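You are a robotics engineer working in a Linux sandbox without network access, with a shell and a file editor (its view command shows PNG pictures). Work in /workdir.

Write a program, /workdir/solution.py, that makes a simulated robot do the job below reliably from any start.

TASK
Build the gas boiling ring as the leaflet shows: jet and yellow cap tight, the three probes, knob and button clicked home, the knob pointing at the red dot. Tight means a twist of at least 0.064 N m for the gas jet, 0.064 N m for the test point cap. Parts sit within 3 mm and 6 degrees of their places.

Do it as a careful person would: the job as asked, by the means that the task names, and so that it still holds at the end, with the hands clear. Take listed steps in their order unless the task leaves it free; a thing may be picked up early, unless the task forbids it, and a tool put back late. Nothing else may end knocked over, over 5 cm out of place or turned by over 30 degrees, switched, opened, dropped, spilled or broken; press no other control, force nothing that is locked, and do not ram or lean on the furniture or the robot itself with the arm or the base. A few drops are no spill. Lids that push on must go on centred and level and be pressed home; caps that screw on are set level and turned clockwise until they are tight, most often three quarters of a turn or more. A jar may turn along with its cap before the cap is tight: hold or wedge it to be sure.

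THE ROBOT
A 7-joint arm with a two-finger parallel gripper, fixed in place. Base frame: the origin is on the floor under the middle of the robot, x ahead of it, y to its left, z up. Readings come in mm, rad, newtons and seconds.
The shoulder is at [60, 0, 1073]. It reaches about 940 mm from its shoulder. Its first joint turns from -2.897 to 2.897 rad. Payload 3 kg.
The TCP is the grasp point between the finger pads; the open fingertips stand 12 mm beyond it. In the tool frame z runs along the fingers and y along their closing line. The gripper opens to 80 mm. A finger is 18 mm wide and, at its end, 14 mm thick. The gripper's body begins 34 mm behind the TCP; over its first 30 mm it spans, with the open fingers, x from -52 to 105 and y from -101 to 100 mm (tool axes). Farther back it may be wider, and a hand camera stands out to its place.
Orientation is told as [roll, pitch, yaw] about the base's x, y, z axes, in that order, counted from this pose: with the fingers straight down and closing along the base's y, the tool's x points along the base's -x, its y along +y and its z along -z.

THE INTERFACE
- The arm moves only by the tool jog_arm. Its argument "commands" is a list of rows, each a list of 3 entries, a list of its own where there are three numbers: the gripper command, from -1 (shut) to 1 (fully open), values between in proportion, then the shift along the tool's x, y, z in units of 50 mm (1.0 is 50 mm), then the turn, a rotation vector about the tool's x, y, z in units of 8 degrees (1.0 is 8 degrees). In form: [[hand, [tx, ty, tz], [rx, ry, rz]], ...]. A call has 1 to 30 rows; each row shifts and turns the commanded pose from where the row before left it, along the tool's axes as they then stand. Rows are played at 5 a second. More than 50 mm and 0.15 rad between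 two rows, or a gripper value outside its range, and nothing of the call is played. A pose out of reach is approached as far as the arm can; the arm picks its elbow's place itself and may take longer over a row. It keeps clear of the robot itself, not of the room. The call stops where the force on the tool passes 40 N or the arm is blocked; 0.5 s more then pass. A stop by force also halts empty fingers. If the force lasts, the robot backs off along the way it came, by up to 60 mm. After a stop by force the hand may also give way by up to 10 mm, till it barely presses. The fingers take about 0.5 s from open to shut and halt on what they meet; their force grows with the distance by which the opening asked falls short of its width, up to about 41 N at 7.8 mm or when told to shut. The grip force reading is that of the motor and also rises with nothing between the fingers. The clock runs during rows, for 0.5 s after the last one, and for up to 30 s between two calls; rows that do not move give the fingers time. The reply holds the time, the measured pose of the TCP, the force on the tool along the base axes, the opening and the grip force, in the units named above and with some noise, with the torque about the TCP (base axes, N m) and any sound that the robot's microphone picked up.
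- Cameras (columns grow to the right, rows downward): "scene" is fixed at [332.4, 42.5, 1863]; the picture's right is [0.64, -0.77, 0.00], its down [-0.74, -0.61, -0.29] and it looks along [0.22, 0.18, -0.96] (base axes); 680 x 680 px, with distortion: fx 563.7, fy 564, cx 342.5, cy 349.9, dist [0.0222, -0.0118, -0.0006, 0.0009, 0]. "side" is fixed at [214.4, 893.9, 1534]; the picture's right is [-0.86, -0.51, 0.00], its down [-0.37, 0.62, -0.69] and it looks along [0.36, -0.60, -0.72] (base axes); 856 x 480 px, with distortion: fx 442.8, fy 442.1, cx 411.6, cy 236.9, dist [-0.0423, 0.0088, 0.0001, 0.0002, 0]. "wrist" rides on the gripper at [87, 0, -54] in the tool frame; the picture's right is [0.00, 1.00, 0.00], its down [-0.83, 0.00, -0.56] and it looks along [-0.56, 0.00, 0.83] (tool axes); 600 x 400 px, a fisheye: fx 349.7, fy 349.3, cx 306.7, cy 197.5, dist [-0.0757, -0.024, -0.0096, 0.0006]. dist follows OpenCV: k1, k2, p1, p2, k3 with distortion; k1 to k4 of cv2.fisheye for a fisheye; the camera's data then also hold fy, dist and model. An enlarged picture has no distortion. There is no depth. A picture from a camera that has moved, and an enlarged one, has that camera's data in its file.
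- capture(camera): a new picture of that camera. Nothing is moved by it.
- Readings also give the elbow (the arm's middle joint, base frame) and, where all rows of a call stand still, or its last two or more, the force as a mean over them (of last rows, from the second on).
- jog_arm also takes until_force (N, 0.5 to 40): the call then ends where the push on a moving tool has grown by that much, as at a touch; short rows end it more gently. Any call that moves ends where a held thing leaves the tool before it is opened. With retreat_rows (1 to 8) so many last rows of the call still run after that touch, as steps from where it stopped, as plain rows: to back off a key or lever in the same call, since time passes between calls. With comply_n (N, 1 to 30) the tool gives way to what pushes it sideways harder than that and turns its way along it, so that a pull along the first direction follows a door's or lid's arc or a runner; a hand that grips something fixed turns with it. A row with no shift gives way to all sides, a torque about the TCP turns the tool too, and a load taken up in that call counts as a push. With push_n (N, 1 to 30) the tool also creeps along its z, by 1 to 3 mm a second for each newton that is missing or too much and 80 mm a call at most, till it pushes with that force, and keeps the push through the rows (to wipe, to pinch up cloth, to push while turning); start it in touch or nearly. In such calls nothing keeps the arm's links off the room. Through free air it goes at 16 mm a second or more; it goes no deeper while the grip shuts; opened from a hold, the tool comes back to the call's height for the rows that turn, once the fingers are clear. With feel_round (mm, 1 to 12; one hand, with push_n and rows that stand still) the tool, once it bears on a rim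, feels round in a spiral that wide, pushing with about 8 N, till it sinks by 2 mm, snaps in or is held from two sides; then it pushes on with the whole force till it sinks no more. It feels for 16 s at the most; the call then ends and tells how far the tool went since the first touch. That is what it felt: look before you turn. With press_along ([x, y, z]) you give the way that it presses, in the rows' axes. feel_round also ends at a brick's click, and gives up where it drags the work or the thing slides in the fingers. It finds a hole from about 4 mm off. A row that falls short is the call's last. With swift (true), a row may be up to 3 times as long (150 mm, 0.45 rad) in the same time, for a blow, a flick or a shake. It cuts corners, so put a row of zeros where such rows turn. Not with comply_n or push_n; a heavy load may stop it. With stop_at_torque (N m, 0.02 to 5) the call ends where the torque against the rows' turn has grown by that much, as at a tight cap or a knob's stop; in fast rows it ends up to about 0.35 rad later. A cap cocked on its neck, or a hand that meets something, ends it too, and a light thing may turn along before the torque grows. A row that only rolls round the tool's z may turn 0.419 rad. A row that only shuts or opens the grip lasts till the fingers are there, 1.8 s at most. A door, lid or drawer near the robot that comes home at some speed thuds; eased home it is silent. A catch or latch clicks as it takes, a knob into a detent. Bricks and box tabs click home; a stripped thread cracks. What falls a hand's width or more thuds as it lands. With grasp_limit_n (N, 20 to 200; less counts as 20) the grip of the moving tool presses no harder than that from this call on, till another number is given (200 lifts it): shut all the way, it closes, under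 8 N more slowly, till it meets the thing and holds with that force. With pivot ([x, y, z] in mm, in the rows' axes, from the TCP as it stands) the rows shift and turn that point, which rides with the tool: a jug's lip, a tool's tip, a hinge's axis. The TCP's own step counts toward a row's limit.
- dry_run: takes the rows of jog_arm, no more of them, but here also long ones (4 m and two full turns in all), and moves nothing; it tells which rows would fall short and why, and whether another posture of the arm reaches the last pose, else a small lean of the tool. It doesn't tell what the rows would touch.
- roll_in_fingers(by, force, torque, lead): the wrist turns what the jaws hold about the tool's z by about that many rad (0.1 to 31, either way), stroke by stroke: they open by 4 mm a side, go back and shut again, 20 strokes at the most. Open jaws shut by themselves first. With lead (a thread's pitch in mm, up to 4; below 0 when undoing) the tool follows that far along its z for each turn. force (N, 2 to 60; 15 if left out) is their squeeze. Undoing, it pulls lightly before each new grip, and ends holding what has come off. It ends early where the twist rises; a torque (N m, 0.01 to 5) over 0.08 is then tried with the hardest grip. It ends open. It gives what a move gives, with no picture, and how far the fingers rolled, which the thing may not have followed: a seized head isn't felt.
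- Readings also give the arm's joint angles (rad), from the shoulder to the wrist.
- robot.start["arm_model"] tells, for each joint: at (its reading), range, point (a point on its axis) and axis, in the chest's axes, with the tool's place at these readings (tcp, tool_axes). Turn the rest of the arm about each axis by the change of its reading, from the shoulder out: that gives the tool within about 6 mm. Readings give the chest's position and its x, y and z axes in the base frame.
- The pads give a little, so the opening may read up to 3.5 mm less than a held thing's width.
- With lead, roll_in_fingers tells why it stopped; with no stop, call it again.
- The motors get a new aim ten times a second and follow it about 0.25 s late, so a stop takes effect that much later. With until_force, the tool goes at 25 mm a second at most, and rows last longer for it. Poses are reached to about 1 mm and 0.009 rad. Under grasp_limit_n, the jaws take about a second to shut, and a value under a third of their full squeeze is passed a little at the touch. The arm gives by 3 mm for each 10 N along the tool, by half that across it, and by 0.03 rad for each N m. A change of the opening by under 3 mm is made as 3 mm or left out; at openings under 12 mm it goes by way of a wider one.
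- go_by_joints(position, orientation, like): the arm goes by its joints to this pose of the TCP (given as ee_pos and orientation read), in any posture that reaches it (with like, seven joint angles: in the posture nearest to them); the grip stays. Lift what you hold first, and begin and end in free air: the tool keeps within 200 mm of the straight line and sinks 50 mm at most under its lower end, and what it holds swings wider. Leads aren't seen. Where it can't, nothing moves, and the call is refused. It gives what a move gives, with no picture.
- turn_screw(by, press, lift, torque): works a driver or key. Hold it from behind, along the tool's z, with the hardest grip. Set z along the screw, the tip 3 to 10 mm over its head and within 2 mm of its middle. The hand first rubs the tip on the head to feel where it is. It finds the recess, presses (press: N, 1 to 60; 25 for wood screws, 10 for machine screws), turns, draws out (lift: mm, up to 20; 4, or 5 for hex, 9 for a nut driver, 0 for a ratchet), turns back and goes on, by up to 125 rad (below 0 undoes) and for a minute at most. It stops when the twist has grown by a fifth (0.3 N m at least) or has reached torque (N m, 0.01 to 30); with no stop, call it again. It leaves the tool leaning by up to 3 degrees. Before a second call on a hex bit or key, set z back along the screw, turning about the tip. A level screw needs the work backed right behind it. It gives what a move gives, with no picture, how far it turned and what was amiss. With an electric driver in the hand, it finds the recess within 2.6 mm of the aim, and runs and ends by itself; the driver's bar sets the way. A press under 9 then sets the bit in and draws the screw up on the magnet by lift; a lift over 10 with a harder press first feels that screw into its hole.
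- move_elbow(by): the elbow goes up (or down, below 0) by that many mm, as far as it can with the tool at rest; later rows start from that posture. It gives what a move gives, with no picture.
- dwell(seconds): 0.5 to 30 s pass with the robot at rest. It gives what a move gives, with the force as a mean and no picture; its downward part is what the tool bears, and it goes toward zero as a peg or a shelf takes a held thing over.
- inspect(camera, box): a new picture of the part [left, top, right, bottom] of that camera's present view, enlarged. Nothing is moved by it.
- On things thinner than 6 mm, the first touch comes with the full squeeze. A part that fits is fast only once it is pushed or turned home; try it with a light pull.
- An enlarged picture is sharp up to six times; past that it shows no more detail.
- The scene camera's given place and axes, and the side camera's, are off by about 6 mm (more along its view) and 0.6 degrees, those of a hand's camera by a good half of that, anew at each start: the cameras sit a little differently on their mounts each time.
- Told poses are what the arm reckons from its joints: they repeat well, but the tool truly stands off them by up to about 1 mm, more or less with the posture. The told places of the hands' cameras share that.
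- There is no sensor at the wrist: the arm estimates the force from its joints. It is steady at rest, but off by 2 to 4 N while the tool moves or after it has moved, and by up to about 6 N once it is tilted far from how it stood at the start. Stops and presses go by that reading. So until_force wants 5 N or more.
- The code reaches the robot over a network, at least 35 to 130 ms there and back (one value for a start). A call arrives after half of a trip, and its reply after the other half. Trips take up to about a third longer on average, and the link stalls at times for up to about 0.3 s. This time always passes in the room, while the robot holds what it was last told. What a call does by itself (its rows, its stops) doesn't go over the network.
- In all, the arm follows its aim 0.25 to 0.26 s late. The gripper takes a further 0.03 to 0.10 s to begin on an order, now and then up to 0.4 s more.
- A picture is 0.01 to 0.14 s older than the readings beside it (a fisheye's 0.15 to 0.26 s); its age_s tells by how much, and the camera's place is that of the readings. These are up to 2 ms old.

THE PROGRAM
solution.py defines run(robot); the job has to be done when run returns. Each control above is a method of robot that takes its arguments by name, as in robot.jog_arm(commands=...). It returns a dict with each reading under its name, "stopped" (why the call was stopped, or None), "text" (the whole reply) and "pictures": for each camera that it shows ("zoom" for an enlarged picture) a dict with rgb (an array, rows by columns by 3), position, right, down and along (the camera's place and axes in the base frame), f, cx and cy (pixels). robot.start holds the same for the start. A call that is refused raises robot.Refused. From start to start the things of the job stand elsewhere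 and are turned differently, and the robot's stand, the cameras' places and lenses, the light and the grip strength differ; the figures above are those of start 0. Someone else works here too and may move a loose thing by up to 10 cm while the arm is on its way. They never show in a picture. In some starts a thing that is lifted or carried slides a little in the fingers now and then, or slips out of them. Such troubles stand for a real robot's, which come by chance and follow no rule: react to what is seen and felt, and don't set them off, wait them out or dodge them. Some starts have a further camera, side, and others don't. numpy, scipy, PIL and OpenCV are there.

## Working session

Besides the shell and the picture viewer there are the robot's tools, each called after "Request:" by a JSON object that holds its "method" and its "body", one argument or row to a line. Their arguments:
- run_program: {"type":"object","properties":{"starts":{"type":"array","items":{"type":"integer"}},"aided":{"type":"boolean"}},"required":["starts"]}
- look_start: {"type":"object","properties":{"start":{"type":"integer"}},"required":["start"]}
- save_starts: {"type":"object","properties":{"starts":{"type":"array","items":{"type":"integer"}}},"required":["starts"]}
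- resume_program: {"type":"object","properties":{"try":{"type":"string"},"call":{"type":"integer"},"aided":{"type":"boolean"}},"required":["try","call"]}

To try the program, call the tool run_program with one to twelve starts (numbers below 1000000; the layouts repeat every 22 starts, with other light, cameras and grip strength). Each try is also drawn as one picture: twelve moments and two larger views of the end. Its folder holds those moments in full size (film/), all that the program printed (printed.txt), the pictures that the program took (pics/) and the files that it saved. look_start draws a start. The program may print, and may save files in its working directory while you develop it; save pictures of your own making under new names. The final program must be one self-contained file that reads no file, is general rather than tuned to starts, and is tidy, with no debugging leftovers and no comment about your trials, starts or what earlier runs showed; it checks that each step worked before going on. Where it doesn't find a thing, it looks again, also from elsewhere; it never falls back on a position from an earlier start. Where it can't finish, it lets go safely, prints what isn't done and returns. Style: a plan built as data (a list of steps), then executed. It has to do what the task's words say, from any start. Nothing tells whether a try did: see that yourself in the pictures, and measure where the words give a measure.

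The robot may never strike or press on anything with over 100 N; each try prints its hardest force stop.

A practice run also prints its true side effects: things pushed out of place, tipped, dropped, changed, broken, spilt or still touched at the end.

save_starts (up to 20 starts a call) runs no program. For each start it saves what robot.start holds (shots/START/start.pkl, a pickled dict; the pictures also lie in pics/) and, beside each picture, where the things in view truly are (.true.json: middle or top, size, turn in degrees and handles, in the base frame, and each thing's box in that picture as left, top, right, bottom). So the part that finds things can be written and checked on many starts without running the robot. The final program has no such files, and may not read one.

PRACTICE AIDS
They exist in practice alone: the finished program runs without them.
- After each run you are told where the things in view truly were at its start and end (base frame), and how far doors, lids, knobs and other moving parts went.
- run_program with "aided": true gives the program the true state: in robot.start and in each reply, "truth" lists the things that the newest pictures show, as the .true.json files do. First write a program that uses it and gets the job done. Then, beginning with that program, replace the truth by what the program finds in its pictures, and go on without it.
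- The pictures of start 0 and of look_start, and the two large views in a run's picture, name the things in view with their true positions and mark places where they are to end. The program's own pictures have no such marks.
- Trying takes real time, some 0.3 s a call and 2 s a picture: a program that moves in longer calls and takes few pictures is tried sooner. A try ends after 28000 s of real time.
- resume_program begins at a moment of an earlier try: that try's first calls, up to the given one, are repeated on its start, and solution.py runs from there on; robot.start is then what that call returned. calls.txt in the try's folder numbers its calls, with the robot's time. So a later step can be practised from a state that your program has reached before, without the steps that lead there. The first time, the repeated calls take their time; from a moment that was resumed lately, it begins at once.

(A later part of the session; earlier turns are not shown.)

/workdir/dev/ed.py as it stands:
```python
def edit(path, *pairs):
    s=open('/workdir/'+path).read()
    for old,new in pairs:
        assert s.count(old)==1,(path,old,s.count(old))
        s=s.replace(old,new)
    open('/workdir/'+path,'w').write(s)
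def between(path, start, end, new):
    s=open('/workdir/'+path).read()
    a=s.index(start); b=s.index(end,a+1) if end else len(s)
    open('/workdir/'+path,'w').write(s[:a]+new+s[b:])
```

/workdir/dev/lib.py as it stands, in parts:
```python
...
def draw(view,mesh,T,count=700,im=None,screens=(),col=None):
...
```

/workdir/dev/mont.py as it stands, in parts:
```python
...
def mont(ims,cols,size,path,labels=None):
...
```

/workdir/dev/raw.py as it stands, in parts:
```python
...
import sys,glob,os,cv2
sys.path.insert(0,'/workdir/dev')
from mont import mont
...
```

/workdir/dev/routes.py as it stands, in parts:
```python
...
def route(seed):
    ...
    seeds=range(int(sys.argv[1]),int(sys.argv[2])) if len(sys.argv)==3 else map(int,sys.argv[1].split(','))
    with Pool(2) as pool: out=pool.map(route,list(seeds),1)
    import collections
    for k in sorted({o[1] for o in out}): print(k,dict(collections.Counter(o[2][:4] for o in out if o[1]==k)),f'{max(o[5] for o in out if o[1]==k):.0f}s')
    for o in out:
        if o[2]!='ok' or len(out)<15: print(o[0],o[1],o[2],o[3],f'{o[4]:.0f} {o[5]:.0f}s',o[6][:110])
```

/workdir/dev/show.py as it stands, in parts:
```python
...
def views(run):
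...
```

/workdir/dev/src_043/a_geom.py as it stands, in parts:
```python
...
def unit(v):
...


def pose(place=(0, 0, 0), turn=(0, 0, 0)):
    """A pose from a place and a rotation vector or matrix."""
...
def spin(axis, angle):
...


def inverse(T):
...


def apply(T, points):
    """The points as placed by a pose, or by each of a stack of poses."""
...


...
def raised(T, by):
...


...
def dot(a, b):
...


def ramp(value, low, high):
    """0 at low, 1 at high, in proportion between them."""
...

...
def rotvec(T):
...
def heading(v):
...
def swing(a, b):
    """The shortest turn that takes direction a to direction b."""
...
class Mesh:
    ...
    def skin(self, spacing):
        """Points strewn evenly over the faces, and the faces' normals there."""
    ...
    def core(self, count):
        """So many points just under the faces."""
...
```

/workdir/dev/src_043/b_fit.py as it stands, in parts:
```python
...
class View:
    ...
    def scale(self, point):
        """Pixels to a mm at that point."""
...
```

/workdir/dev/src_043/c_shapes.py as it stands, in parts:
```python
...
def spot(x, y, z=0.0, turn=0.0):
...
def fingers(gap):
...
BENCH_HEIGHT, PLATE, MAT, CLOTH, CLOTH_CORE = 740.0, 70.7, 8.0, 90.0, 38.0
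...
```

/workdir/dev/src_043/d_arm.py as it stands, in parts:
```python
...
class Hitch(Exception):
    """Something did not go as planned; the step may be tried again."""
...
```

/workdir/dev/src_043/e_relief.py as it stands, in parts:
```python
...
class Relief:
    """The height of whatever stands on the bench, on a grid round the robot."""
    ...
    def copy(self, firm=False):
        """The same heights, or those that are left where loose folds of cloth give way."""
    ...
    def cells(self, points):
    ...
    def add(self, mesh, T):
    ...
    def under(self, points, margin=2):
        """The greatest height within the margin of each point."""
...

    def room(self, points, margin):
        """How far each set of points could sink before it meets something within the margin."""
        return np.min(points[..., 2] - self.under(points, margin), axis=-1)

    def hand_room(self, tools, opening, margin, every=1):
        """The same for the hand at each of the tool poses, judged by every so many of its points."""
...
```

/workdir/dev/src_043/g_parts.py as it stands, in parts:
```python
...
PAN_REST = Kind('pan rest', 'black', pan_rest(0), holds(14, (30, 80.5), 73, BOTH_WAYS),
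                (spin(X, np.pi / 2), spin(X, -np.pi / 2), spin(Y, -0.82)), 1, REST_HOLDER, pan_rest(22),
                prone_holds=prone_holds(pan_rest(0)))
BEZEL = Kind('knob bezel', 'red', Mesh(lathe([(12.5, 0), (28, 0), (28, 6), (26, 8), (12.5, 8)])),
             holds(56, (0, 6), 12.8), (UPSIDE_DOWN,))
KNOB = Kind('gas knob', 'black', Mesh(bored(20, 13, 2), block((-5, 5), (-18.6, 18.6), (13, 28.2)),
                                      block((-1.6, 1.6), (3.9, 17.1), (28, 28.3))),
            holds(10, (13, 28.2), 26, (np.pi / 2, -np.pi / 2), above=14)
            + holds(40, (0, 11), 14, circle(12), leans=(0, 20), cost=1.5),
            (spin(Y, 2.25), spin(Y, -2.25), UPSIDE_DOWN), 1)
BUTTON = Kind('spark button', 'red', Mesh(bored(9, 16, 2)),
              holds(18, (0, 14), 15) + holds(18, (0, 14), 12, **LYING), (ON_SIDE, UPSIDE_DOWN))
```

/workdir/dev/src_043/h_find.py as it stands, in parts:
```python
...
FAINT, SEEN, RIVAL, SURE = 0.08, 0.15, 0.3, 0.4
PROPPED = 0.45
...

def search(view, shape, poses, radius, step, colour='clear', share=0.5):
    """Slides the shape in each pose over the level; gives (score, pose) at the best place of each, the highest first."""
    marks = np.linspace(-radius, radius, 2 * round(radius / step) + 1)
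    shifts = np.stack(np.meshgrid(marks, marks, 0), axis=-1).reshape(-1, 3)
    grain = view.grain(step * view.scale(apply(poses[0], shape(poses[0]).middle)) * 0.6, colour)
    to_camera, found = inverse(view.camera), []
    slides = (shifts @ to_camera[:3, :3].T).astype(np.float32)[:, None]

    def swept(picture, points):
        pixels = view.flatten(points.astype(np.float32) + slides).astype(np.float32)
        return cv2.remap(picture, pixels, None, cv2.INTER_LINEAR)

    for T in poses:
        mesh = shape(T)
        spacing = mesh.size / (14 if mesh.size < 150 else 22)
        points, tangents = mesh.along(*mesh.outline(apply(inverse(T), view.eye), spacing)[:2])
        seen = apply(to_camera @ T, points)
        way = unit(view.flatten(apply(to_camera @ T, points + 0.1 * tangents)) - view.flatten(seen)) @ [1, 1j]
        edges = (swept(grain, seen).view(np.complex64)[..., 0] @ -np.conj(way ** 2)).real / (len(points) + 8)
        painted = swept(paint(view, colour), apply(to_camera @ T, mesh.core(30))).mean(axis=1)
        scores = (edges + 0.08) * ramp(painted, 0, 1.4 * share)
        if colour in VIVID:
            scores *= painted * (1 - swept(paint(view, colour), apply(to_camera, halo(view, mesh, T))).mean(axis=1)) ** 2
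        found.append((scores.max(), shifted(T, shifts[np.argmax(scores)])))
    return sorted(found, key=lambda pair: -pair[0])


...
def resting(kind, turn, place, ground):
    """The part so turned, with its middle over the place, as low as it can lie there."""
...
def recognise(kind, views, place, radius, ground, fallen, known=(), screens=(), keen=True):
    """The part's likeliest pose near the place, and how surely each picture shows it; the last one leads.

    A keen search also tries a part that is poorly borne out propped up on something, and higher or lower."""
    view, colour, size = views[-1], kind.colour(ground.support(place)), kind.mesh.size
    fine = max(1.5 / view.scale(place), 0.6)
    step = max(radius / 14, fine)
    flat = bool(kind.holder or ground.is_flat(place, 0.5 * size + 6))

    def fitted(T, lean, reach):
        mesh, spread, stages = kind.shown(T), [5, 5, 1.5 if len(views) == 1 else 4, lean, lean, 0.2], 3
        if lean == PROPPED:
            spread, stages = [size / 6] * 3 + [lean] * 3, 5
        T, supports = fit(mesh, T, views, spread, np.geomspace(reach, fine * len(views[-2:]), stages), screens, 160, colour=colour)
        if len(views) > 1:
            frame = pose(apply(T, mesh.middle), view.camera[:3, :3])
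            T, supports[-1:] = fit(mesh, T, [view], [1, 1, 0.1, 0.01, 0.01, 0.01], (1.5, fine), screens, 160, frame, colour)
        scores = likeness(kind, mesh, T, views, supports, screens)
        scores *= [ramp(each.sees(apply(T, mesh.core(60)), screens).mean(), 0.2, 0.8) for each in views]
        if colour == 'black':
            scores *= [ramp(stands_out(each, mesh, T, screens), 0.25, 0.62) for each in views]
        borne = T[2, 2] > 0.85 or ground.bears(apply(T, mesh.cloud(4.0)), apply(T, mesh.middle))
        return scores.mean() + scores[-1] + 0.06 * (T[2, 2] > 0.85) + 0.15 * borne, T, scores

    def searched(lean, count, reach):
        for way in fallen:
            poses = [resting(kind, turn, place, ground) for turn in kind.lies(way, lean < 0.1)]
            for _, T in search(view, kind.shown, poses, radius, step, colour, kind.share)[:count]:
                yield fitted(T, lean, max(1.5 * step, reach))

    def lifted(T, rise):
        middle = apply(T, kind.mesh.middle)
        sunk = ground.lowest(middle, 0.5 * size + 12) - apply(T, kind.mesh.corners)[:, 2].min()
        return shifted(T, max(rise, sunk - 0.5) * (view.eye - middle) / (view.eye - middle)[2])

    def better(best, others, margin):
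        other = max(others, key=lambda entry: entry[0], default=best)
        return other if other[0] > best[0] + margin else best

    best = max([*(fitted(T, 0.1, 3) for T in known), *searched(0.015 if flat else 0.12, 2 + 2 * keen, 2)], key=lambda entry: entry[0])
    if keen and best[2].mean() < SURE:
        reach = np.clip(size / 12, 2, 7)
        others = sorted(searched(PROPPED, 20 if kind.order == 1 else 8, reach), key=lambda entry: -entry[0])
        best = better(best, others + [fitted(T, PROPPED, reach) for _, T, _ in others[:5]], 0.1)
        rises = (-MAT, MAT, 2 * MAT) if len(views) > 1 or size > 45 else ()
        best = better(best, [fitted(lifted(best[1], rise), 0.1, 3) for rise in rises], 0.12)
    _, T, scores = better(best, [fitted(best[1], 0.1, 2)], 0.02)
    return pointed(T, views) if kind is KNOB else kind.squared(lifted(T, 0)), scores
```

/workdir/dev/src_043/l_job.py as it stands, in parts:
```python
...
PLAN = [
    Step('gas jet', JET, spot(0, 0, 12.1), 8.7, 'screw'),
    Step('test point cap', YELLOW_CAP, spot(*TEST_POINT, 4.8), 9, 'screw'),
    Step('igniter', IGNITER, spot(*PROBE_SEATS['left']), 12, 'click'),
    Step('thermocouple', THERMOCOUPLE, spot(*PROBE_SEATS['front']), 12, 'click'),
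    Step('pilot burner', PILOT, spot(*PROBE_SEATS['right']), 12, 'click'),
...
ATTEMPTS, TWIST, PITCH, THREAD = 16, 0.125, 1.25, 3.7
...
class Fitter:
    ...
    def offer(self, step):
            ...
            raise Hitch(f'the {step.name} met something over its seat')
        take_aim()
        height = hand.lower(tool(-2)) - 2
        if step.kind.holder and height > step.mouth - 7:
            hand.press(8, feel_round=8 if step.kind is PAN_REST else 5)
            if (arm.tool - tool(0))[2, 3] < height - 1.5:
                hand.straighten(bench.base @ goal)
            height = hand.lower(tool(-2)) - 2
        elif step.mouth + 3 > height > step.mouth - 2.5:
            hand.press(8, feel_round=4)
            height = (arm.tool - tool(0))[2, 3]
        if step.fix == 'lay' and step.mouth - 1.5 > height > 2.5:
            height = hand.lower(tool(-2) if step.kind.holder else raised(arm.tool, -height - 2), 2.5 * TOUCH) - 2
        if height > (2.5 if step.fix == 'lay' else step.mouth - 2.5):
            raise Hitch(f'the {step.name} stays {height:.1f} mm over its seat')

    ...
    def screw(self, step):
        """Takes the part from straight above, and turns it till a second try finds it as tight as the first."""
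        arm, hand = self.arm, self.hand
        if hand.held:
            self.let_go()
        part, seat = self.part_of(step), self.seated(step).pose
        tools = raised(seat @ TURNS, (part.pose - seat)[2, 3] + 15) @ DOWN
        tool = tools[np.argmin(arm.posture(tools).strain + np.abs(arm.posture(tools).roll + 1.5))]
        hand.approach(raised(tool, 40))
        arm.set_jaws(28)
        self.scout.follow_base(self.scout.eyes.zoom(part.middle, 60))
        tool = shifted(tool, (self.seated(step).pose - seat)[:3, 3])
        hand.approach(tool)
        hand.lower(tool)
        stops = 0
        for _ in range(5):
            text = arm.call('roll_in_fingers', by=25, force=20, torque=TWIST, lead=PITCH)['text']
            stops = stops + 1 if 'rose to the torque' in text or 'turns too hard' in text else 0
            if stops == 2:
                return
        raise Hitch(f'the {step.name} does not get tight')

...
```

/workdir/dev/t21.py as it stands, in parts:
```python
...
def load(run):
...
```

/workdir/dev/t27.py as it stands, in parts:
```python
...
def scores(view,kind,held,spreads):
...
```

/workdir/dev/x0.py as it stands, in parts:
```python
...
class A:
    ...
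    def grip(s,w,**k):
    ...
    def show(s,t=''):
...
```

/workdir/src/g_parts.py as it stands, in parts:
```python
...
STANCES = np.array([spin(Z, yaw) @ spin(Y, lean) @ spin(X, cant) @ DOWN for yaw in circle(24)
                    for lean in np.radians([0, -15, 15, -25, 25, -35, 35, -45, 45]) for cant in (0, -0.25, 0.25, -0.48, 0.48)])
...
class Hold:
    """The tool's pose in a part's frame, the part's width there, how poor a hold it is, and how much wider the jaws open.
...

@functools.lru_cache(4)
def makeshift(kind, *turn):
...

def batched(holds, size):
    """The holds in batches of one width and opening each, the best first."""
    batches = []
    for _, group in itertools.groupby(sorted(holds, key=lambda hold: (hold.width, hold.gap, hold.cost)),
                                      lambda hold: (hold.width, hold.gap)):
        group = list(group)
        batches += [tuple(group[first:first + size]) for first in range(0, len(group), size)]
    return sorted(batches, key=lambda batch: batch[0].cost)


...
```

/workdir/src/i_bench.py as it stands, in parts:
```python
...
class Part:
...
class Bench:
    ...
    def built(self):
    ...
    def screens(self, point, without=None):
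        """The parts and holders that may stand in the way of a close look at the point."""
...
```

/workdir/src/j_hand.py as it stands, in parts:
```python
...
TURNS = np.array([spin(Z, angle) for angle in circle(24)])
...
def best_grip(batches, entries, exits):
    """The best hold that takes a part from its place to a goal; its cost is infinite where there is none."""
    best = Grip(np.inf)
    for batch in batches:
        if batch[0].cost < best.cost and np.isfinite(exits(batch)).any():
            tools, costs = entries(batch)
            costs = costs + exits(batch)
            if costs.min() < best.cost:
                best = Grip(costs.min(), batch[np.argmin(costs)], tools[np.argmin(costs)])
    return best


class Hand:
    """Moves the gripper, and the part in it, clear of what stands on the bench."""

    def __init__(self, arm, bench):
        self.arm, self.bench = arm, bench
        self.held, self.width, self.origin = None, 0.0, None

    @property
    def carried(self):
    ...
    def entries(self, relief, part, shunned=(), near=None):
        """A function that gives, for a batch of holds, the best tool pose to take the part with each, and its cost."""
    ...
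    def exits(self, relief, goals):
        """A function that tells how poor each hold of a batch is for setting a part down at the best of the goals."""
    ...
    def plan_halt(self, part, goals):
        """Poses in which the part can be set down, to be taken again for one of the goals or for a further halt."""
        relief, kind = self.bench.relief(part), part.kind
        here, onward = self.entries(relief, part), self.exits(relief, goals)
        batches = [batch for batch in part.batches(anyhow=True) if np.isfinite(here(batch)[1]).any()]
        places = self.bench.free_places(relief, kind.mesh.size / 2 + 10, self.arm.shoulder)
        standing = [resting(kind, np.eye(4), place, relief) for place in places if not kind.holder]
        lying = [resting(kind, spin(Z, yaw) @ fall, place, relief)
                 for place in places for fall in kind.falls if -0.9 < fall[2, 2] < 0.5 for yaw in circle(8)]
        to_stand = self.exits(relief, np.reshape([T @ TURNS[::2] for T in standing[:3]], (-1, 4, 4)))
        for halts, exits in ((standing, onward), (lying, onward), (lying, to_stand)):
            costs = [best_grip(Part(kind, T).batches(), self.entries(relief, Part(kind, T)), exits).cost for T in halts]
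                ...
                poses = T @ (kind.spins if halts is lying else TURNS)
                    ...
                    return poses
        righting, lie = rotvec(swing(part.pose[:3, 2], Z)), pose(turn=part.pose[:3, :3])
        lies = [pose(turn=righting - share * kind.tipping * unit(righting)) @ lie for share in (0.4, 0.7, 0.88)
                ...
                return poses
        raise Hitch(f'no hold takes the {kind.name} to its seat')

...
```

```bash
cd /workdir && pkill -f routes.py; export OMP_NUM_THREADS=1 OPENBLAS_NUM_THREADS=1; cat > /tmp/prof.py <<'E'
import sys; sys.path.insert(0,'/workdir/dev')
from routes import *
import cProfile,pstats
pr=cProfile.Profile(); pr.enable(); r=route(int(sys.argv[1])); pr.disable(); print(r)
pstats.Stats(pr).sort_stats('cumtime').print_stats(16)
E
(timeout 280 python /tmp/prof.py 1 2>&1 | grep -vE "^$" | cut -c1-150 | sed 's#/workdir/##' > /tmp/p1 &) ; timeout 280 python /tmp/prof.py 80 2>&1 | grep -vE "^$" | cut -c1-150 | sed 's#/workdir/##' | head -20; sleep 20; head -20 /tmp/p1
```

```text
(80, 'gas knob', 'ok', array([ 350., -120.,  -50.]), np.float64(131.07772194922796), 17.934771060943604, 'M23 halt42 h0')
         5579116 function calls (5579098 primitive calls) in 18.729 seconds
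   Ordered by: cumulative time
   List reduced from 357 to 16 due to restriction <16>
   ncalls  tottime  percall  cumtime  percall filename:lineno(function)
        1    0.000    0.000   18.729   18.729 dev/routes.py:3(route)
        1    0.001    0.001   17.848   17.848 src/l_job.py:203(fetch)
     5795    0.164    0.000   10.637    0.002 src/j_hand.py:159(costs)
        1    0.005    0.005    9.939    9.939 src/j_hand.py:245(plan_halt)
      214    0.036    0.000    9.803    0.046 src/j_hand.py:29(best_grip)
     1227    0.623    0.001    8.828    0.007 src/j_hand.py:200(judge)
     1757    0.059    0.000    8.605    0.005 src/e_relief.py:65(hand_room)
      457    0.017    0.000    6.724    0.015 src/j_hand.py:171(of_hand)
    10485    0.704    0.000    6.553    0.001 src/e_relief.py:61(room)
    10489    1.756    0.000    5.647    0.001 src/e_relief.py:36(under)
        1    0.000    0.000    5.163    5.163 src/j_hand.py:211(can_take)
      203    0.002    0.000    5.051    0.025 src/i_bench.py:18(batches)
        1    0.845    0.845    5.048    5.048 src/g_parts.py:50(makeshift)
    12126    3.829    0.000    3.863    0.000 src/a_geom.py:39(apply)
    12880    2.990    0.000    3.724    0.000 src/e_relief.py:20(cells)
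```

```bash
cd /workdir && cat > /tmp/e.py <<'E'
import sys; sys.path.insert(0,'/workdir/dev')
from ed import *
edit('src/j_hand.py',("""        if batch[0].cost < best.cost and np.isfinite(exits(batch)).any():
""","""        if batch[0].cost < best.cost and batch[0].entry is not None:
            batch = tuple(itertools.compress(batch, entries(batch)[1] < best.cost))
        if batch and batch[0].cost < best.cost and np.isfinite(exits(batch)).any():
"""))
E
python /tmp/e.py; export OMP_NUM_THREADS=1 OPENBLAS_NUM_THREADS=1; (timeout 280 python /tmp/prof.py 5 2>&1 | grep -vE "^$" | cut -c1-150 | sed 's#/workdir/##' > /tmp/p1 &) ; timeout 280 python /tmp/prof.py 1 2>&1 | grep -vE "^$" | cut -c1-150 | sed 's#/workdir/##' | head -20; sleep 5; head -14 /tmp/p1
```

```text
(1, 'pan rest', 'FAIL no hold takes the pan re', array([135.,  62., -62.]), np.float64(47.105156760324746), 36.687546491622925, '')
         15812367 function calls (15807216 primitive calls) in 37.898 seconds
   Ordered by: cumulative time
   List reduced from 358 to 16 due to restriction <16>
   ncalls  tottime  percall  cumtime  percall filename:lineno(function)
        1    0.001    0.001   37.899   37.899 dev/routes.py:3(route)
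        1    0.000    0.000   36.687   36.687 src/l_job.py:203(fetch)
      231    0.109    0.000   21.564    0.093 src/j_hand.py:29(best_grip)
     7272    0.327    0.000   20.808    0.003 src/j_hand.py:161(costs)
        1    0.019    0.019   16.691   16.691 src/j_hand.py:247(plan_halt)
     5562    0.407    0.000   14.112    0.003 src/j_hand.py:187(judge)
        2    0.000    0.000   13.171    6.585 src/j_hand.py:213(can_take)
12302/7169    0.005    0.000   12.947    0.002 {built-in method builtins.min}
        1    0.000    0.000   12.943   12.943 dev/routes.py:6(<lambda>)
        1    0.000    0.000   12.943   12.943 src/l_job.py:141(choose)
        4    0.000    0.000   12.943    3.236 src/l_job.py:145(rank)
      212    0.001    0.000   12.718    0.060 src/i_bench.py:18(batches)
        1    1.443    1.443   12.715   12.715 src/g_parts.py:50(makeshift)
     2639    0.018    0.000   12.165    0.005 src/j_hand.py:169(of_arm)
     7495    0.124    0.000   12.091    0.002 src/e_relief.py:65(hand_room)
```

```bash
cd /workdir && cat > /tmp/e.py <<'E'
import sys; sys.path.insert(0,'/workdir/dev')
from ed import *
between('src/g_parts.py','@functools.lru_cache(4)','def batched(','''def pinch(kind, turns, point, faces, within):
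    """For the tool so turned in a part's frame, with a point of the part at those places within the pads: its poses
    as it comes, its poses once the part has turned one of the faces to the pads, the part's widths, and that turn."""
    cloud, closing = kind.mesh.cloud(2.5) - point, turns[:, :3, 1]
    x, y, z = np.moveaxis(cloud[np.linalg.norm(cloud, axis=1) < 45] @ turns[:, :3, :3] + within[:, None], -1, 0)
    met = (np.abs(x) < 9.5) & (np.abs(z) < 11.7)
    low, high = np.min(y, axis=1, where=met, initial=0), np.max(y, axis=1, where=met, initial=0)
    lines = faces[np.argmax(closing @ faces.T, axis=1)]
    skews = np.arccos(np.clip(dot(lines, closing), -1, 1))
    entries, ats = turns.copy(), turns.copy()
    ats[:, :3, :3] = Rotation.from_rotvec(unit(np.cross(closing, lines)) * skews[:, None]).as_matrix() @ turns[:, :3, :3]
    for tools in (entries, ats):
        tools[:, :3, 3] = point + closing * (low + high)[:, None] / 2 - np.einsum('nij,nj->ni', tools[:, :3, :3], within)
    return entries, ats, 4 * np.ceil((high - low) / 4), skews


@functools.lru_cache(4)
def makeshift(kind, *turn):
    """Batches of holds from any side on a part that lies so turned; they serve to move it out of a tight place."""
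    lie, alone, found = pose(turn=turn), Relief(-200), []
    alone.add(kind.mesh, lie)
    down = unit(STANCES[:, 2, :3] * [-1, 0, -1])
    tips = np.max(down @ fingers(0).corners.T, axis=1)
    for (point, faces), depth in itertools.product(kind.pinches, (9, 4.8, 2.5)):
        within = down * (tips - depth)[:, None]
        entries, ats, widths, skews = pinch(kind, inverse(lie) @ STANCES, point, faces, within)
        costs = (16 + 6 * skews + 4 * (1 + STANCES[:, 2, 2]) + 8 * STANCES[:, 2, 1] ** 2 + 6 / depth
                 + 0.04 * np.linalg.norm(point - kind.mesh.middle))
        sound = (widths < 70) & (skews < np.where(widths > 44, 0.3, 1.1)) & (np.abs(within[:, 0]) < 7.6)
        for gap, width in itertools.product((14, 7), np.unique(widths[sound])):
            which = np.flatnonzero(sound & (widths == width))
            found += [Hold(ats[index], width, costs[index] + 28 / gap, gap, entries[index])
                      for index in which[alone.hand_room(lie @ entries[which], width + gap, 2, 3) > 0]]
    return batched(found, 200)


''')
between('src/j_hand.py',"        righting, lie = rotvec(","        raise Hitch(f'no hold takes the {kind.name} to its seat')",'''        grip, righting = best_grip(batches, here, lambda batch: 0), rotvec(swing(part.pose[:3, 2], Z))
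        lies = [pose(turn=righting - share * kind.tipping * unit(righting)) @ part.pose for share in (0.4, 0.7, 0.88)
                if not kind.holder and np.linalg.norm(righting) > kind.tipping]
        lies += [grip.tool @ inverse(grip.hold.at)] if grip.hold and not (kind.holder and part.pose[2, 2] > 0.9) else []
        for lie, lift, place in itertools.product(lies, (0, 8), places[:4]):
            poses = raised(np.array([resting(kind, turn @ pose(turn=lie[:3, :3]), place, relief) for turn in TURNS[::2]]), lift)
            if np.isfinite(best_grip(batches, here, self.exits(relief, poses)).cost):
                return poses
''')
edit('dev/routes.py',("""    with Pool(2) as pool: out=pool.map(route,list(seeds),1)
""","""    out=[]
    with Pool(2) as pool:
        for o in pool.imap_unordered(route,list(seeds)):
            out.append(o); print(o[0],o[1],o[2],o[3],f'{o[4]:.0f} {o[5]:.0f}s',o[6][:110],file=sys.stderr,flush=True)
"""))
E
python /tmp/e.py; grep -n "def unit" -A3 src/a_geom.py; grep -n "def shifted" -A10 src/a_geom.py; export OMP_NUM_THREADS=1 OPENBLAS_NUM_THREADS=1; timeout 570 python dev/routes.py 0 60 2>/tmp/r.log; awk '{print}' /tmp/r.log | grep -E "M[0-9]|FAIL|LOOP|Error" | cut -c1-140
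```

```text
17:def unit(v):
18-    v = np.asarray(v, float)
19-    return v / (np.linalg.norm(v, axis=-1, keepdims=True) + 1e-12)
20-
45:def shifted(T, by):
46-    return pose(by) @ T
47-
48-
49-def raised(T, by):
50-    return shifted(T, by * Z)
51-
52-
53-def apart(A, B):
54-    return float(np.linalg.norm(A[:3, 3] - B[:3, 3]))
55-
burner body {'ok': 2} 0s
burner cap {'ok': 2} 0s
flame ring {'ok': 4} 5s
gas jet {'FAIL': 2, 'ok': 1} 32s
gas knob {'ok': 4} 16s
igniter {'ok': 3, 'FAIL': 1} 29s
knob bezel {'ok': 7} 0s
pan rest {'ok': 24} 43s
pilot burner {'ok': 2} 48s
spark button {'ok': 3} 23s
spill ring {'ok': 1} 0s
test point cap {'ok': 4} 5s
23 gas jet FAIL no hold takes the pilot  [186.  17. -55.] 90 26s pan reh0 stand
30 igniter FAIL the hand has no room to  [128. -58. -26.] 167 9s 
49 gas jet FAIL no hold takes the pilot  [206.   6. -55.] 90 29s pan reh0 stand
1 pan rest ok [135.  62. -62.] 47 19s M33 halt1 h13
5 pan rest ok [65. 29. 10.] 69 20s M25 halt90 h7
7 gas knob ok [  47. -153.   13.] 131 7s M23 halt42 h0
8 pan rest ok [-9. 30. 34.] 90 23s M32 halt90 h8 stand h2
15 gas knob ok [  78. -183.  -16.] 138 16s M26 halt142 M22 halt42 h0
14 pilot burner ok [202. -52. -57.] 90 48s M32 halt89 h14 halt90 h6
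16 pan rest ok [-136.  -37.  -63.] 84 23s M26 halt90 h8 stand h2
23 gas jet FAIL no hold takes the pilot  [186.  17. -55.] 90 26s pan reh0 stand
28 pan rest ok [83. 37.  7.] 68 19s M25 halt90 h10
27 gas jet ok [283.  42. -55.] 90 32s pan reh0 stand M28 halt32 h1
29 gas knob ok [ 140. -157.  -57.] 129 14s M24 halt90 M24 halt0 h0
30 igniter FAIL the hand has no room to  [128. -58. -26.] 167 9s 
36 flame ring ok [-164. -113.  -56.] 15 5s M22 halt0 h1
41 pan rest ok [136.  11. -31.] 159 27s M40 halt90 h8 stand h0
44 pan rest ok [135.  35. -64.] 90 24s M31 halt90 h6 stand h0
48 igniter ok [ 68. -14.   6.] 90 29s M32 halt90 h8
46 pan rest ok [242.   8. -23.] 90 43s M20 halt90 h14 halt90 h8 stand h0
49 gas jet FAIL no hold takes the pilot  [206.   6. -55.] 90 29s pan reh0 stand
50 pan rest ok [ 33. -15.  45.] 146 27s M32 halt90 h8 stand h0
53 pan rest ok [ 72. -18.  46.] 94 27s M22 halt104 h9 stand h0
59 pan rest ok [-146.  -83.  -63.] 47 28s M37 halt90 h8 stand h0
```

```bash
cd /workdir && cat > /tmp/e.py <<'E'
import sys; sys.path.insert(0,'/workdir/dev')
from ed import *
between('src/j_hand.py',"        grip, righting = best_grip(","        for lie, lift, place in",'''        for lie, lift, place in itertools.product(lies_for(part, best_grip(batches, here, lambda batch: 0)), (0, 8), places[:4]):
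@@''')
s=open('/workdir/src/j_hand.py').read(); a=s.index('@@'); b=s.index('\n',a); open('/workdir/src/j_hand.py','w').write(s[:a]+s[b+1:])
edit('src/j_hand.py',('''class Hand:''','''def lies_for(part, grip):
    """Ways to turn a part that is let go tilted: so that it drops onto its foot or its side, or else as the grip lifts it."""
    kind, righting = part.kind, rotvec(swing(part.pose[:3, 2], Z))
    if kind.holder and part.pose[2, 2] > 0.9:
        return [spin(Y, angle) for angle in (1.2, -1.2, 0.8, -0.8) if kind is not PAN_REST]
    lies = [pose(turn=righting - share * kind.tipping * unit(righting)) @ part.pose for share in (0.4, 0.7, 0.88)
            if not kind.holder and np.linalg.norm(righting) > kind.tipping]
    return lies + ([grip.tool @ inverse(grip.hold.at)] if grip.hold else [])


class Hand:'''))
E
python /tmp/e.py; export OMP_NUM_THREADS=1 OPENBLAS_NUM_THREADS=1; timeout 300 python dev/routes.py 23,49 2>/tmp/r.log; (nohup python dev/routes.py 60 220 >/tmp/r2.out 2>/tmp/r2.log &) ; for r in runs/02[4-9]_start{0,8,19} runs/03*_start{0,8,19} runs/040_start19 runs/04[1-4]_start{21,46,49}; do [ -f $r/trace.txt ] && echo $r $(grep "refine pan rest" $r/trace.txt | awk '{t=0; for(i=1;i<=NF;i++) if($i=="tilt"){t=$(i+1);break}; if(t>12||$5=="False") printf "%s ", $1}' | tr -d '[]'); done 2>/dev/null | cut -c1-250
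```

```text
gas jet {'ok': 2} 54s
23 gas jet ok [186.  17. -55.] 90 45s pan reh0 stand pilot h6 halt69 M24 halt90 h6
49 gas jet ok [206.   6. -55.] 90 54s pan reh0 stand pilot h5 halt69 M24 halt40 h1
runs/028_start0
runs/029_start0
runs/024_start8 43 51
runs/024_start19 38
runs/041_start21 433 436 439 456 459 507 510 512 522 526 591 606 638 676 717 755 792 838 854 879 919 954 995 1009 1037 1076 1116 1155 1201 1241 1282 1297 1325 1360 1403 1439 1478 1492 1515 1555 1569 1595 1631
runs/042_start21 40 53 69 83 99 126 140 172 187 189 192 208 252 256 264 272 278 284 292
runs/043_start21 337 459 462
runs/044_start46
runs/044_start49 395 399 401 403 407 409 411 415 417 420 441 445 450 455 457 459 462 465 470 473 479 482 486 507 553 559 565 571 578 585 591 597 603 609 615 621 627 633 639 645
```

```bash
cd /workdir && cat > /tmp/e.py <<'E'
import sys; sys.path.insert(0,'/workdir/dev')
from ed import *
edit('src/h_find.py',('''def search(view''','''def expanse(view, mesh, T):
    """How large the solids look from the camera, against their mean over all sides."""
    return 4 * np.maximum(mesh.skin(mesh.size / 40)[1] @ unit(apply(inverse(T), view.eye) - mesh.middle), 0).mean()


def search(view'''),
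("""        found.append((scores.max(), shifted""","""        elif colour == 'black':
            scores *= painted * np.sqrt(expanse(view, mesh, T))
        found.append((scores.max(), shifted"""),
("""        return scores.mean() + scores[-1] + 0.06 * (T[2, 2] > 0.85) + 0.15 * borne, T, scores

    def searched(lean, count, reach):
        for way in fallen:
            poses = [resting(kind, turn, place, ground) for turn in kind.lies(way, lean < 0.1)]
            for _, T in search(view, kind.shown, poses, radius, step, colour, kind.share)[:count]:
""","""        merits = scores * [expanse(each, mesh, T) if kind is PAN_REST else 1 for each in views]
        return merits.mean() + merits[-1] + 0.06 * (T[2, 2] > 0.85) + 0.15 * borne, T, scores

    def searched(place, radius, lean, count, reach):
        step = max(radius / 14, fine)
        for way in fallen:
            poses = [resting(kind, turn, place, ground) for turn in kind.lies(way, lean < 0.1)]
            for _, T in search(view, kind.shown, poses, radius, step, colour, kind.share)[:count]:
"""),("""    step = max(radius / 14, fine)
    flat =""","""    flat ="""),
("""    best = max([*(fitted(T, 0.1, 3) for T in known), *searched(0.015 if flat else 0.12, 2 + 2 * keen, 2)], key=lambda entry: entry[0])
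    if keen and best[2].mean() < SURE:
        reach = np.clip(size / 12, 2, 7)
        others = sorted(searched(PROPPED, 20 if kind.order == 1 else 8, reach), key=lambda entry: -entry[0])
""","""    best = max([*(fitted(T, 0.1, 3) for T in known), *searched(place, radius, 0.015 if flat else 0.12, 2 + 2 * keen, 2)],
               key=lambda entry: entry[0])
    if kind is PAN_REST and best[1][2, 2] < 0.95 and len(views) == 1:
        place, radius = apply(best[1], kind.mesh.middle), max(radius, 0.45 * size)
    if keen and (best[2].mean() < SURE or kind is PAN_REST and best[1][2, 2] < 0.95):
        reach = np.clip(size / 12, 2, 7)
        others = sorted(searched(place, radius, PROPPED, 20 if kind.order == 1 else 8, reach), key=lambda entry: -entry[0])
"""))
E
python /tmp/e.py; grep -n "def skin" -B2 src/a_geom.py; cat > dev/t40.py <<'E'
# single-view recognition of fallen pan rests on logged views
from t21 import *
import show
k=PAN_REST; ims=[]; labels=[]
SETS={'a':[('runs/044_start49',10,[395,399,403,407,415,553,559,565]),('runs/044_start49',10,[441,445,450,455,459,462,465,470,473,479,482,486])],
      'b':[('runs/041_start21',12,[433,436,456,507,510,522]),('runs/042_start21',12,[172,187,189,192,208,252,256,264,272,278]),('runs/043_start21',12,[337,459,462])]}
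for run,done,calls in SETS[sys.argv[1]]:
    F=load(run); b=F.bench; b.holders=[(m,spot(*T[:3,3],heading(T[:,0]))) for m,T in b.holders]
    b.fitted={s:s.seat for s in PLAN[:done]}; b.loose=[p for p in b.loose if p.kind in (BEZEL,KNOB,BUTTON)]
    for n,tag,v,s in show.views(run):
        if tag!='refine' or n not in calls: continue
        p=Part(k,s[0][1]); t0=time.time(); v.known=b.built()
        T,sc=recognise(k,[v],p.middle,47 if p.pose[2,2]>0.999 else 20,b.ground,(False,True),[p.pose],b.screens(p.middle,p))
        print(n,f'{sc[0]:.2f} {time.time()-t0:.0f}s',apply(T,k.mesh.middle).round(),T[:3,2],T[:3,1],flush=True)
        ims.append(draw(v,k.mesh,T,120)); labels.append(f'{n} {sc[0]:.2f}')
mont(ims,5,320,'v/a.png',labels)
E
export OMP_NUM_THREADS=1 OPENBLAS_NUM_THREADS=1; timeout 570 python dev/t40.py a
```

```text
163-
164-    @functools.cache
165:    def skin(self, spacing):
395 0.19 18s [611. 183. 776.] [-0.2   0.81 -0.55] [0.04 0.57 0.82]
399 0.45 17s [607. 123. 751.] [-0.72  0.52  0.46] [-0.    0.66 -0.75]
403 0.50 17s [606. 124. 751.] [-0.73  0.52  0.45] [ 0.    0.66 -0.75]
407 0.00 15s [660. 159. 781.] [ 0. -0.  1.] [ 0.02 -1.   -0.  ]
415 0.47 15s [607. 123. 751.] [-0.72  0.53  0.45] [ 0.01  0.65 -0.76]
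553 0.45 15s [608. 124. 751.] [-0.72  0.52  0.46] [ 0.02  0.67 -0.74]
559 0.46 15s [608. 124. 751.] [-0.73  0.52  0.45] [ 0.02  0.67 -0.74]
565 0.45 15s [608. 124. 750.] [-0.73  0.52  0.45] [ 0.02  0.67 -0.74]
441 0.66 13s [651. -21. 759.] [-0.54  0.71  0.46] [ 0.2   0.64 -0.74]
445 0.56 13s [651. -22. 764.] [-0.56  0.75  0.35] [ 0.26  0.56 -0.79]
450 0.31 13s [646. -17. 762.] [0.63 0.47 0.62] [-0.23 -0.65  0.72]
455 0.24 12s [686.  10. 755.] [-0.51  0.69  0.52] [0.84 0.27 0.47]
459 0.37 12s [667. -10. 763.] [-0.54  0.72  0.44] [ 0.74  0.66 -0.16]
462 0.24 12s [670.  -6. 779.] [-0.95  0.32 -0.06] [-0.25 -0.62  0.74]
465 0.53 12s [652. -21. 759.] [-0.54  0.7   0.46] [ 0.2   0.64 -0.74]
470 0.00 13s [679.  21. 789.] [ 0. -0.  1.] [-0.22 -0.98 -0.  ]
473 0.08 12s [702. -16. 791.] [0.2  0.45 0.87] [-0.53 -0.7   0.48]
479 0.60 13s [651. -22. 760.] [-0.54  0.71  0.46] [ 0.2   0.64 -0.74]
482 0.50 14s [651. -22. 759.] [-0.54  0.71  0.45] [ 0.21  0.63 -0.75]
486 0.41 13s [651. -21. 758.] [-0.54  0.7   0.47] [ 0.2   0.65 -0.73]
```

View /workdir/v/a.png

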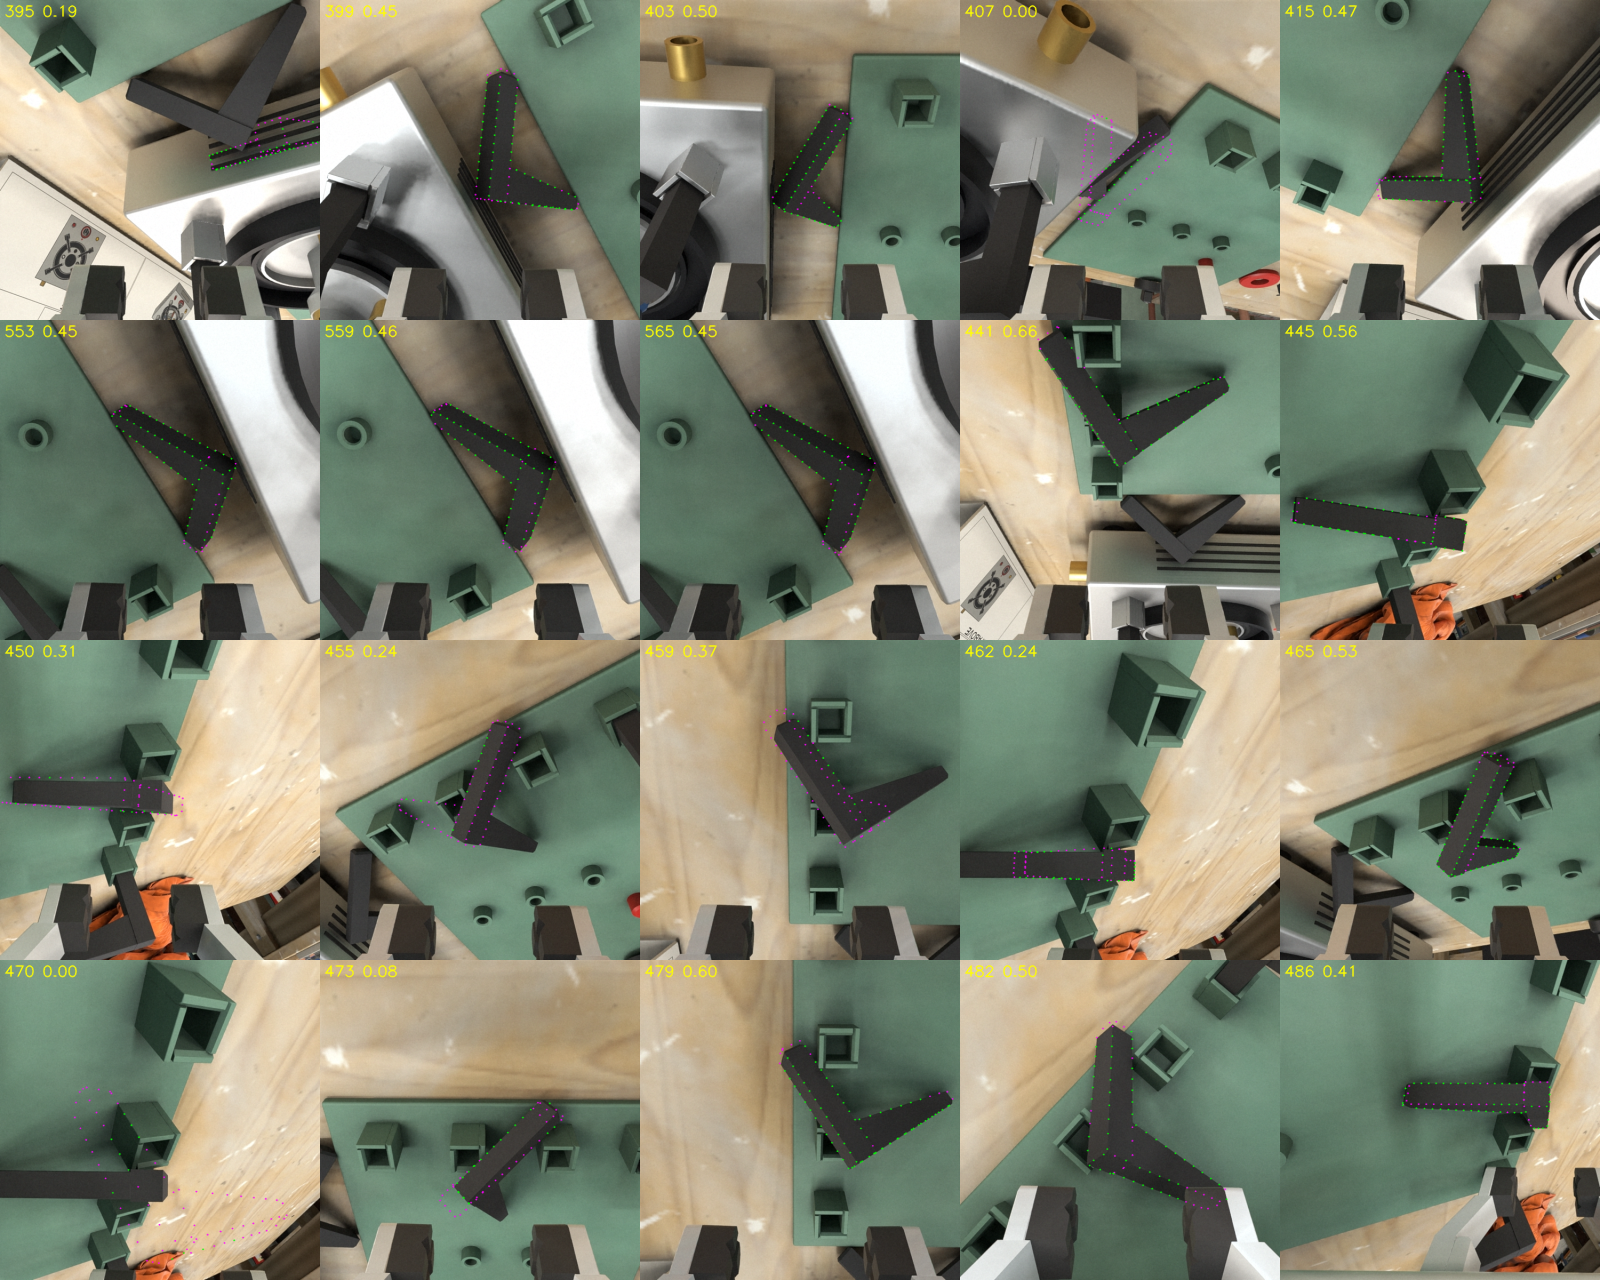

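```bash
cd /workdir && cat > /tmp/e.py <<'E'
import sys; sys.path.insert(0,'/workdir/dev')
from ed import *
between('src/h_find.py',"    if kind is PAN_REST and best[1][2, 2] < 0.95 and len(views) == 1:","    _, T, scores = better(best",'''    for again in range(3 if kind is PAN_REST and len(views) == 1 else 1):
        middle, prone = apply(best[1], kind.mesh.middle), kind is PAN_REST and best[1][2, 2] < 0.95
        if not keen or best[2].mean() > SURE and not prone or again and np.linalg.norm(middle - place) < 12:
            break
        if prone and len(views) == 1:
            place, radius = middle, max(radius, 0.45 * size)
        others = sorted(searched(place, radius, PROPPED, 20 if kind.order == 1 else 8, wide), key=lambda entry: -entry[0])
        best = better(best, others + [fitted(T, PROPPED, wide) for _, T, _ in others[:5]], 0.1)
        rises = (-MAT, MAT, 2 * MAT) if len(views) > 1 or size > 45 else ()
        best = better(best, [fitted(lifted(best[1], rise), 0.1, 3) for rise in rises], 0.12)
''')
edit('src/h_find.py',("    fine = max(1.5 / view.scale(place), 0.6)\n","    fine, wide = max(1.5 / view.scale(place), 0.6), np.clip(size / 12, 2, 7)\n"),
("""        borne = T[2, 2] > 0.85""","""        scores *= ramp(ground.buries(apply(T, mesh.core(60))), 0.6, 0.2)
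        borne = T[2, 2] > 0.85"""))
edit('src/e_relief.py',('''    def room(self''','''    def buries(self, points):
        """The share of the points that lie deep in something firm."""
        return np.mean((points[:, 2] < self.under(points, 0) - 20) & ~self.soft[self.cells(points)])

    def room(self'''))
E
python /tmp/e.py; export OMP_NUM_THREADS=1 OPENBLAS_NUM_THREADS=1; timeout 575 python dev/t40.py a | cut -c1-44 | paste - - ; cat /tmp/r2.out
```

```text
395 0.00 14s [659. 159. 781.] [ 0.01 -0.01  	399 0.45 25s [607. 123. 751.] [-0.72  0.52  
403 0.50 23s [606. 124. 751.] [-0.73  0.52  	407 0.00 32s [660. 159. 781.] [ 0. -0.  1.] 
415 0.47 12s [607. 123. 751.] [-0.72  0.53  	553 0.45 12s [608. 124. 751.] [-0.72  0.52  
559 0.46 12s [608. 124. 751.] [-0.73  0.52  	565 0.45 12s [608. 124. 750.] [-0.73  0.52  
441 0.66 20s [651. -21. 759.] [-0.54  0.71  	445 0.56 20s [651. -22. 764.] [-0.56  0.75  
450 0.51 20s [646. -21. 756.] [0.91 0.15 0.3	455 0.24 10s [686.  10. 755.] [-0.51  0.69  
459 0.49 29s [651. -22. 761.] [-0.54  0.71  	462 0.64 28s [651. -22. 760.] [-0.53  0.74  
465 0.53 21s [652. -21. 759.] [-0.54  0.7   	470 0.00 31s [679.  21. 789.] [ 0. -0.  1.] 
473 0.08 20s [702. -16. 791.] [0.2  0.45 0.8	479 0.60 23s [651. -22. 760.] [-0.54  0.71  
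482 0.50 12s [651. -22. 759.] [-0.54  0.71  	486 0.41 13s [651. -21. 758.] [-0.54  0.7   
```

```bash
cd /workdir && cat > /tmp/e.py <<'E'
import sys; sys.path.insert(0,'/workdir/dev')
from ed import *
edit('src/l_job.py',("        elif step.mouth + 3 > height > step.mouth - 2.5:","        elif step.mouth + 3 > height > (THREAD + 0.7 if step.fix == 'screw' else step.mouth - 2.5):"),
("""            stops = stops + 1 if""","""            if 'hold nothing' in text:
                raise Hitch(f'the {step.name} is not on its thread')
            stops = stops + 1 if"""))
E
python /tmp/e.py; export OMP_NUM_THREADS=1 OPENBLAS_NUM_THREADS=1; timeout 575 python dev/t40.py b | cut -c1-50 | paste - - ; cat /tmp/r2.out; wc -l /tmp/r2.log
```

```text
433 0.59 12s [629.  41. 755.] [-0.89  0.45 -0.  ] 	436 0.50 12s [629.  41. 752.] [-0.89  0.46  0.03] 
456 0.55 11s [438. 499. 755.] [-0.71  0.7   0.03] 	507 0.53 21s [681. -30. 754.] [0.63 0.73 0.27] [ 0
510 0.46 22s [681. -31. 754.] [0.63 0.73 0.28] [ 0	522 0.48 22s [680. -29. 753.] [0.64 0.71 0.29] [ 0
172 0.00 10s [615. 835. 780.] [-0.01  0.01  1.  ] 	187 0.45 10s [680. -29. 753.] [0.64 0.72 0.28] [ 0
189 0.51 10s [680. -28. 753.] [0.64 0.72 0.29] [ 0	192 0.40 10s [680. -30. 754.] [0.64 0.72 0.27] [ 0
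208 0.00 33s [623. 217. 851.] [-0. -0.  1.] [ 0.47	252 0.00 32s [631. 209. 851.] [0. 0. 1.] [ 0.24  0
256 0.18 12s [656. 159. 828.] [ 0.13  0.99 -0.01] 	264 0.56 12s [653. 157. 830.] [0.12 0.99 0.  ] [-0
272 0.56 11s [653. 157. 830.] [0.12 0.99 0.  ] [-0	278 0.52 11s [653. 158. 828.] [0.13 0.99 0.04] [-0
337 0.20 9s [654.  36. 786.] [-0.04  0.    1.  ] [	459 0.58 11s [596. -69. 754.] [-0.4   0.92  0.  ] 
462 0.48 10s [597. -69. 756.] [-0.39  0.92  0.11] 	
106 /tmp/r2.log
```

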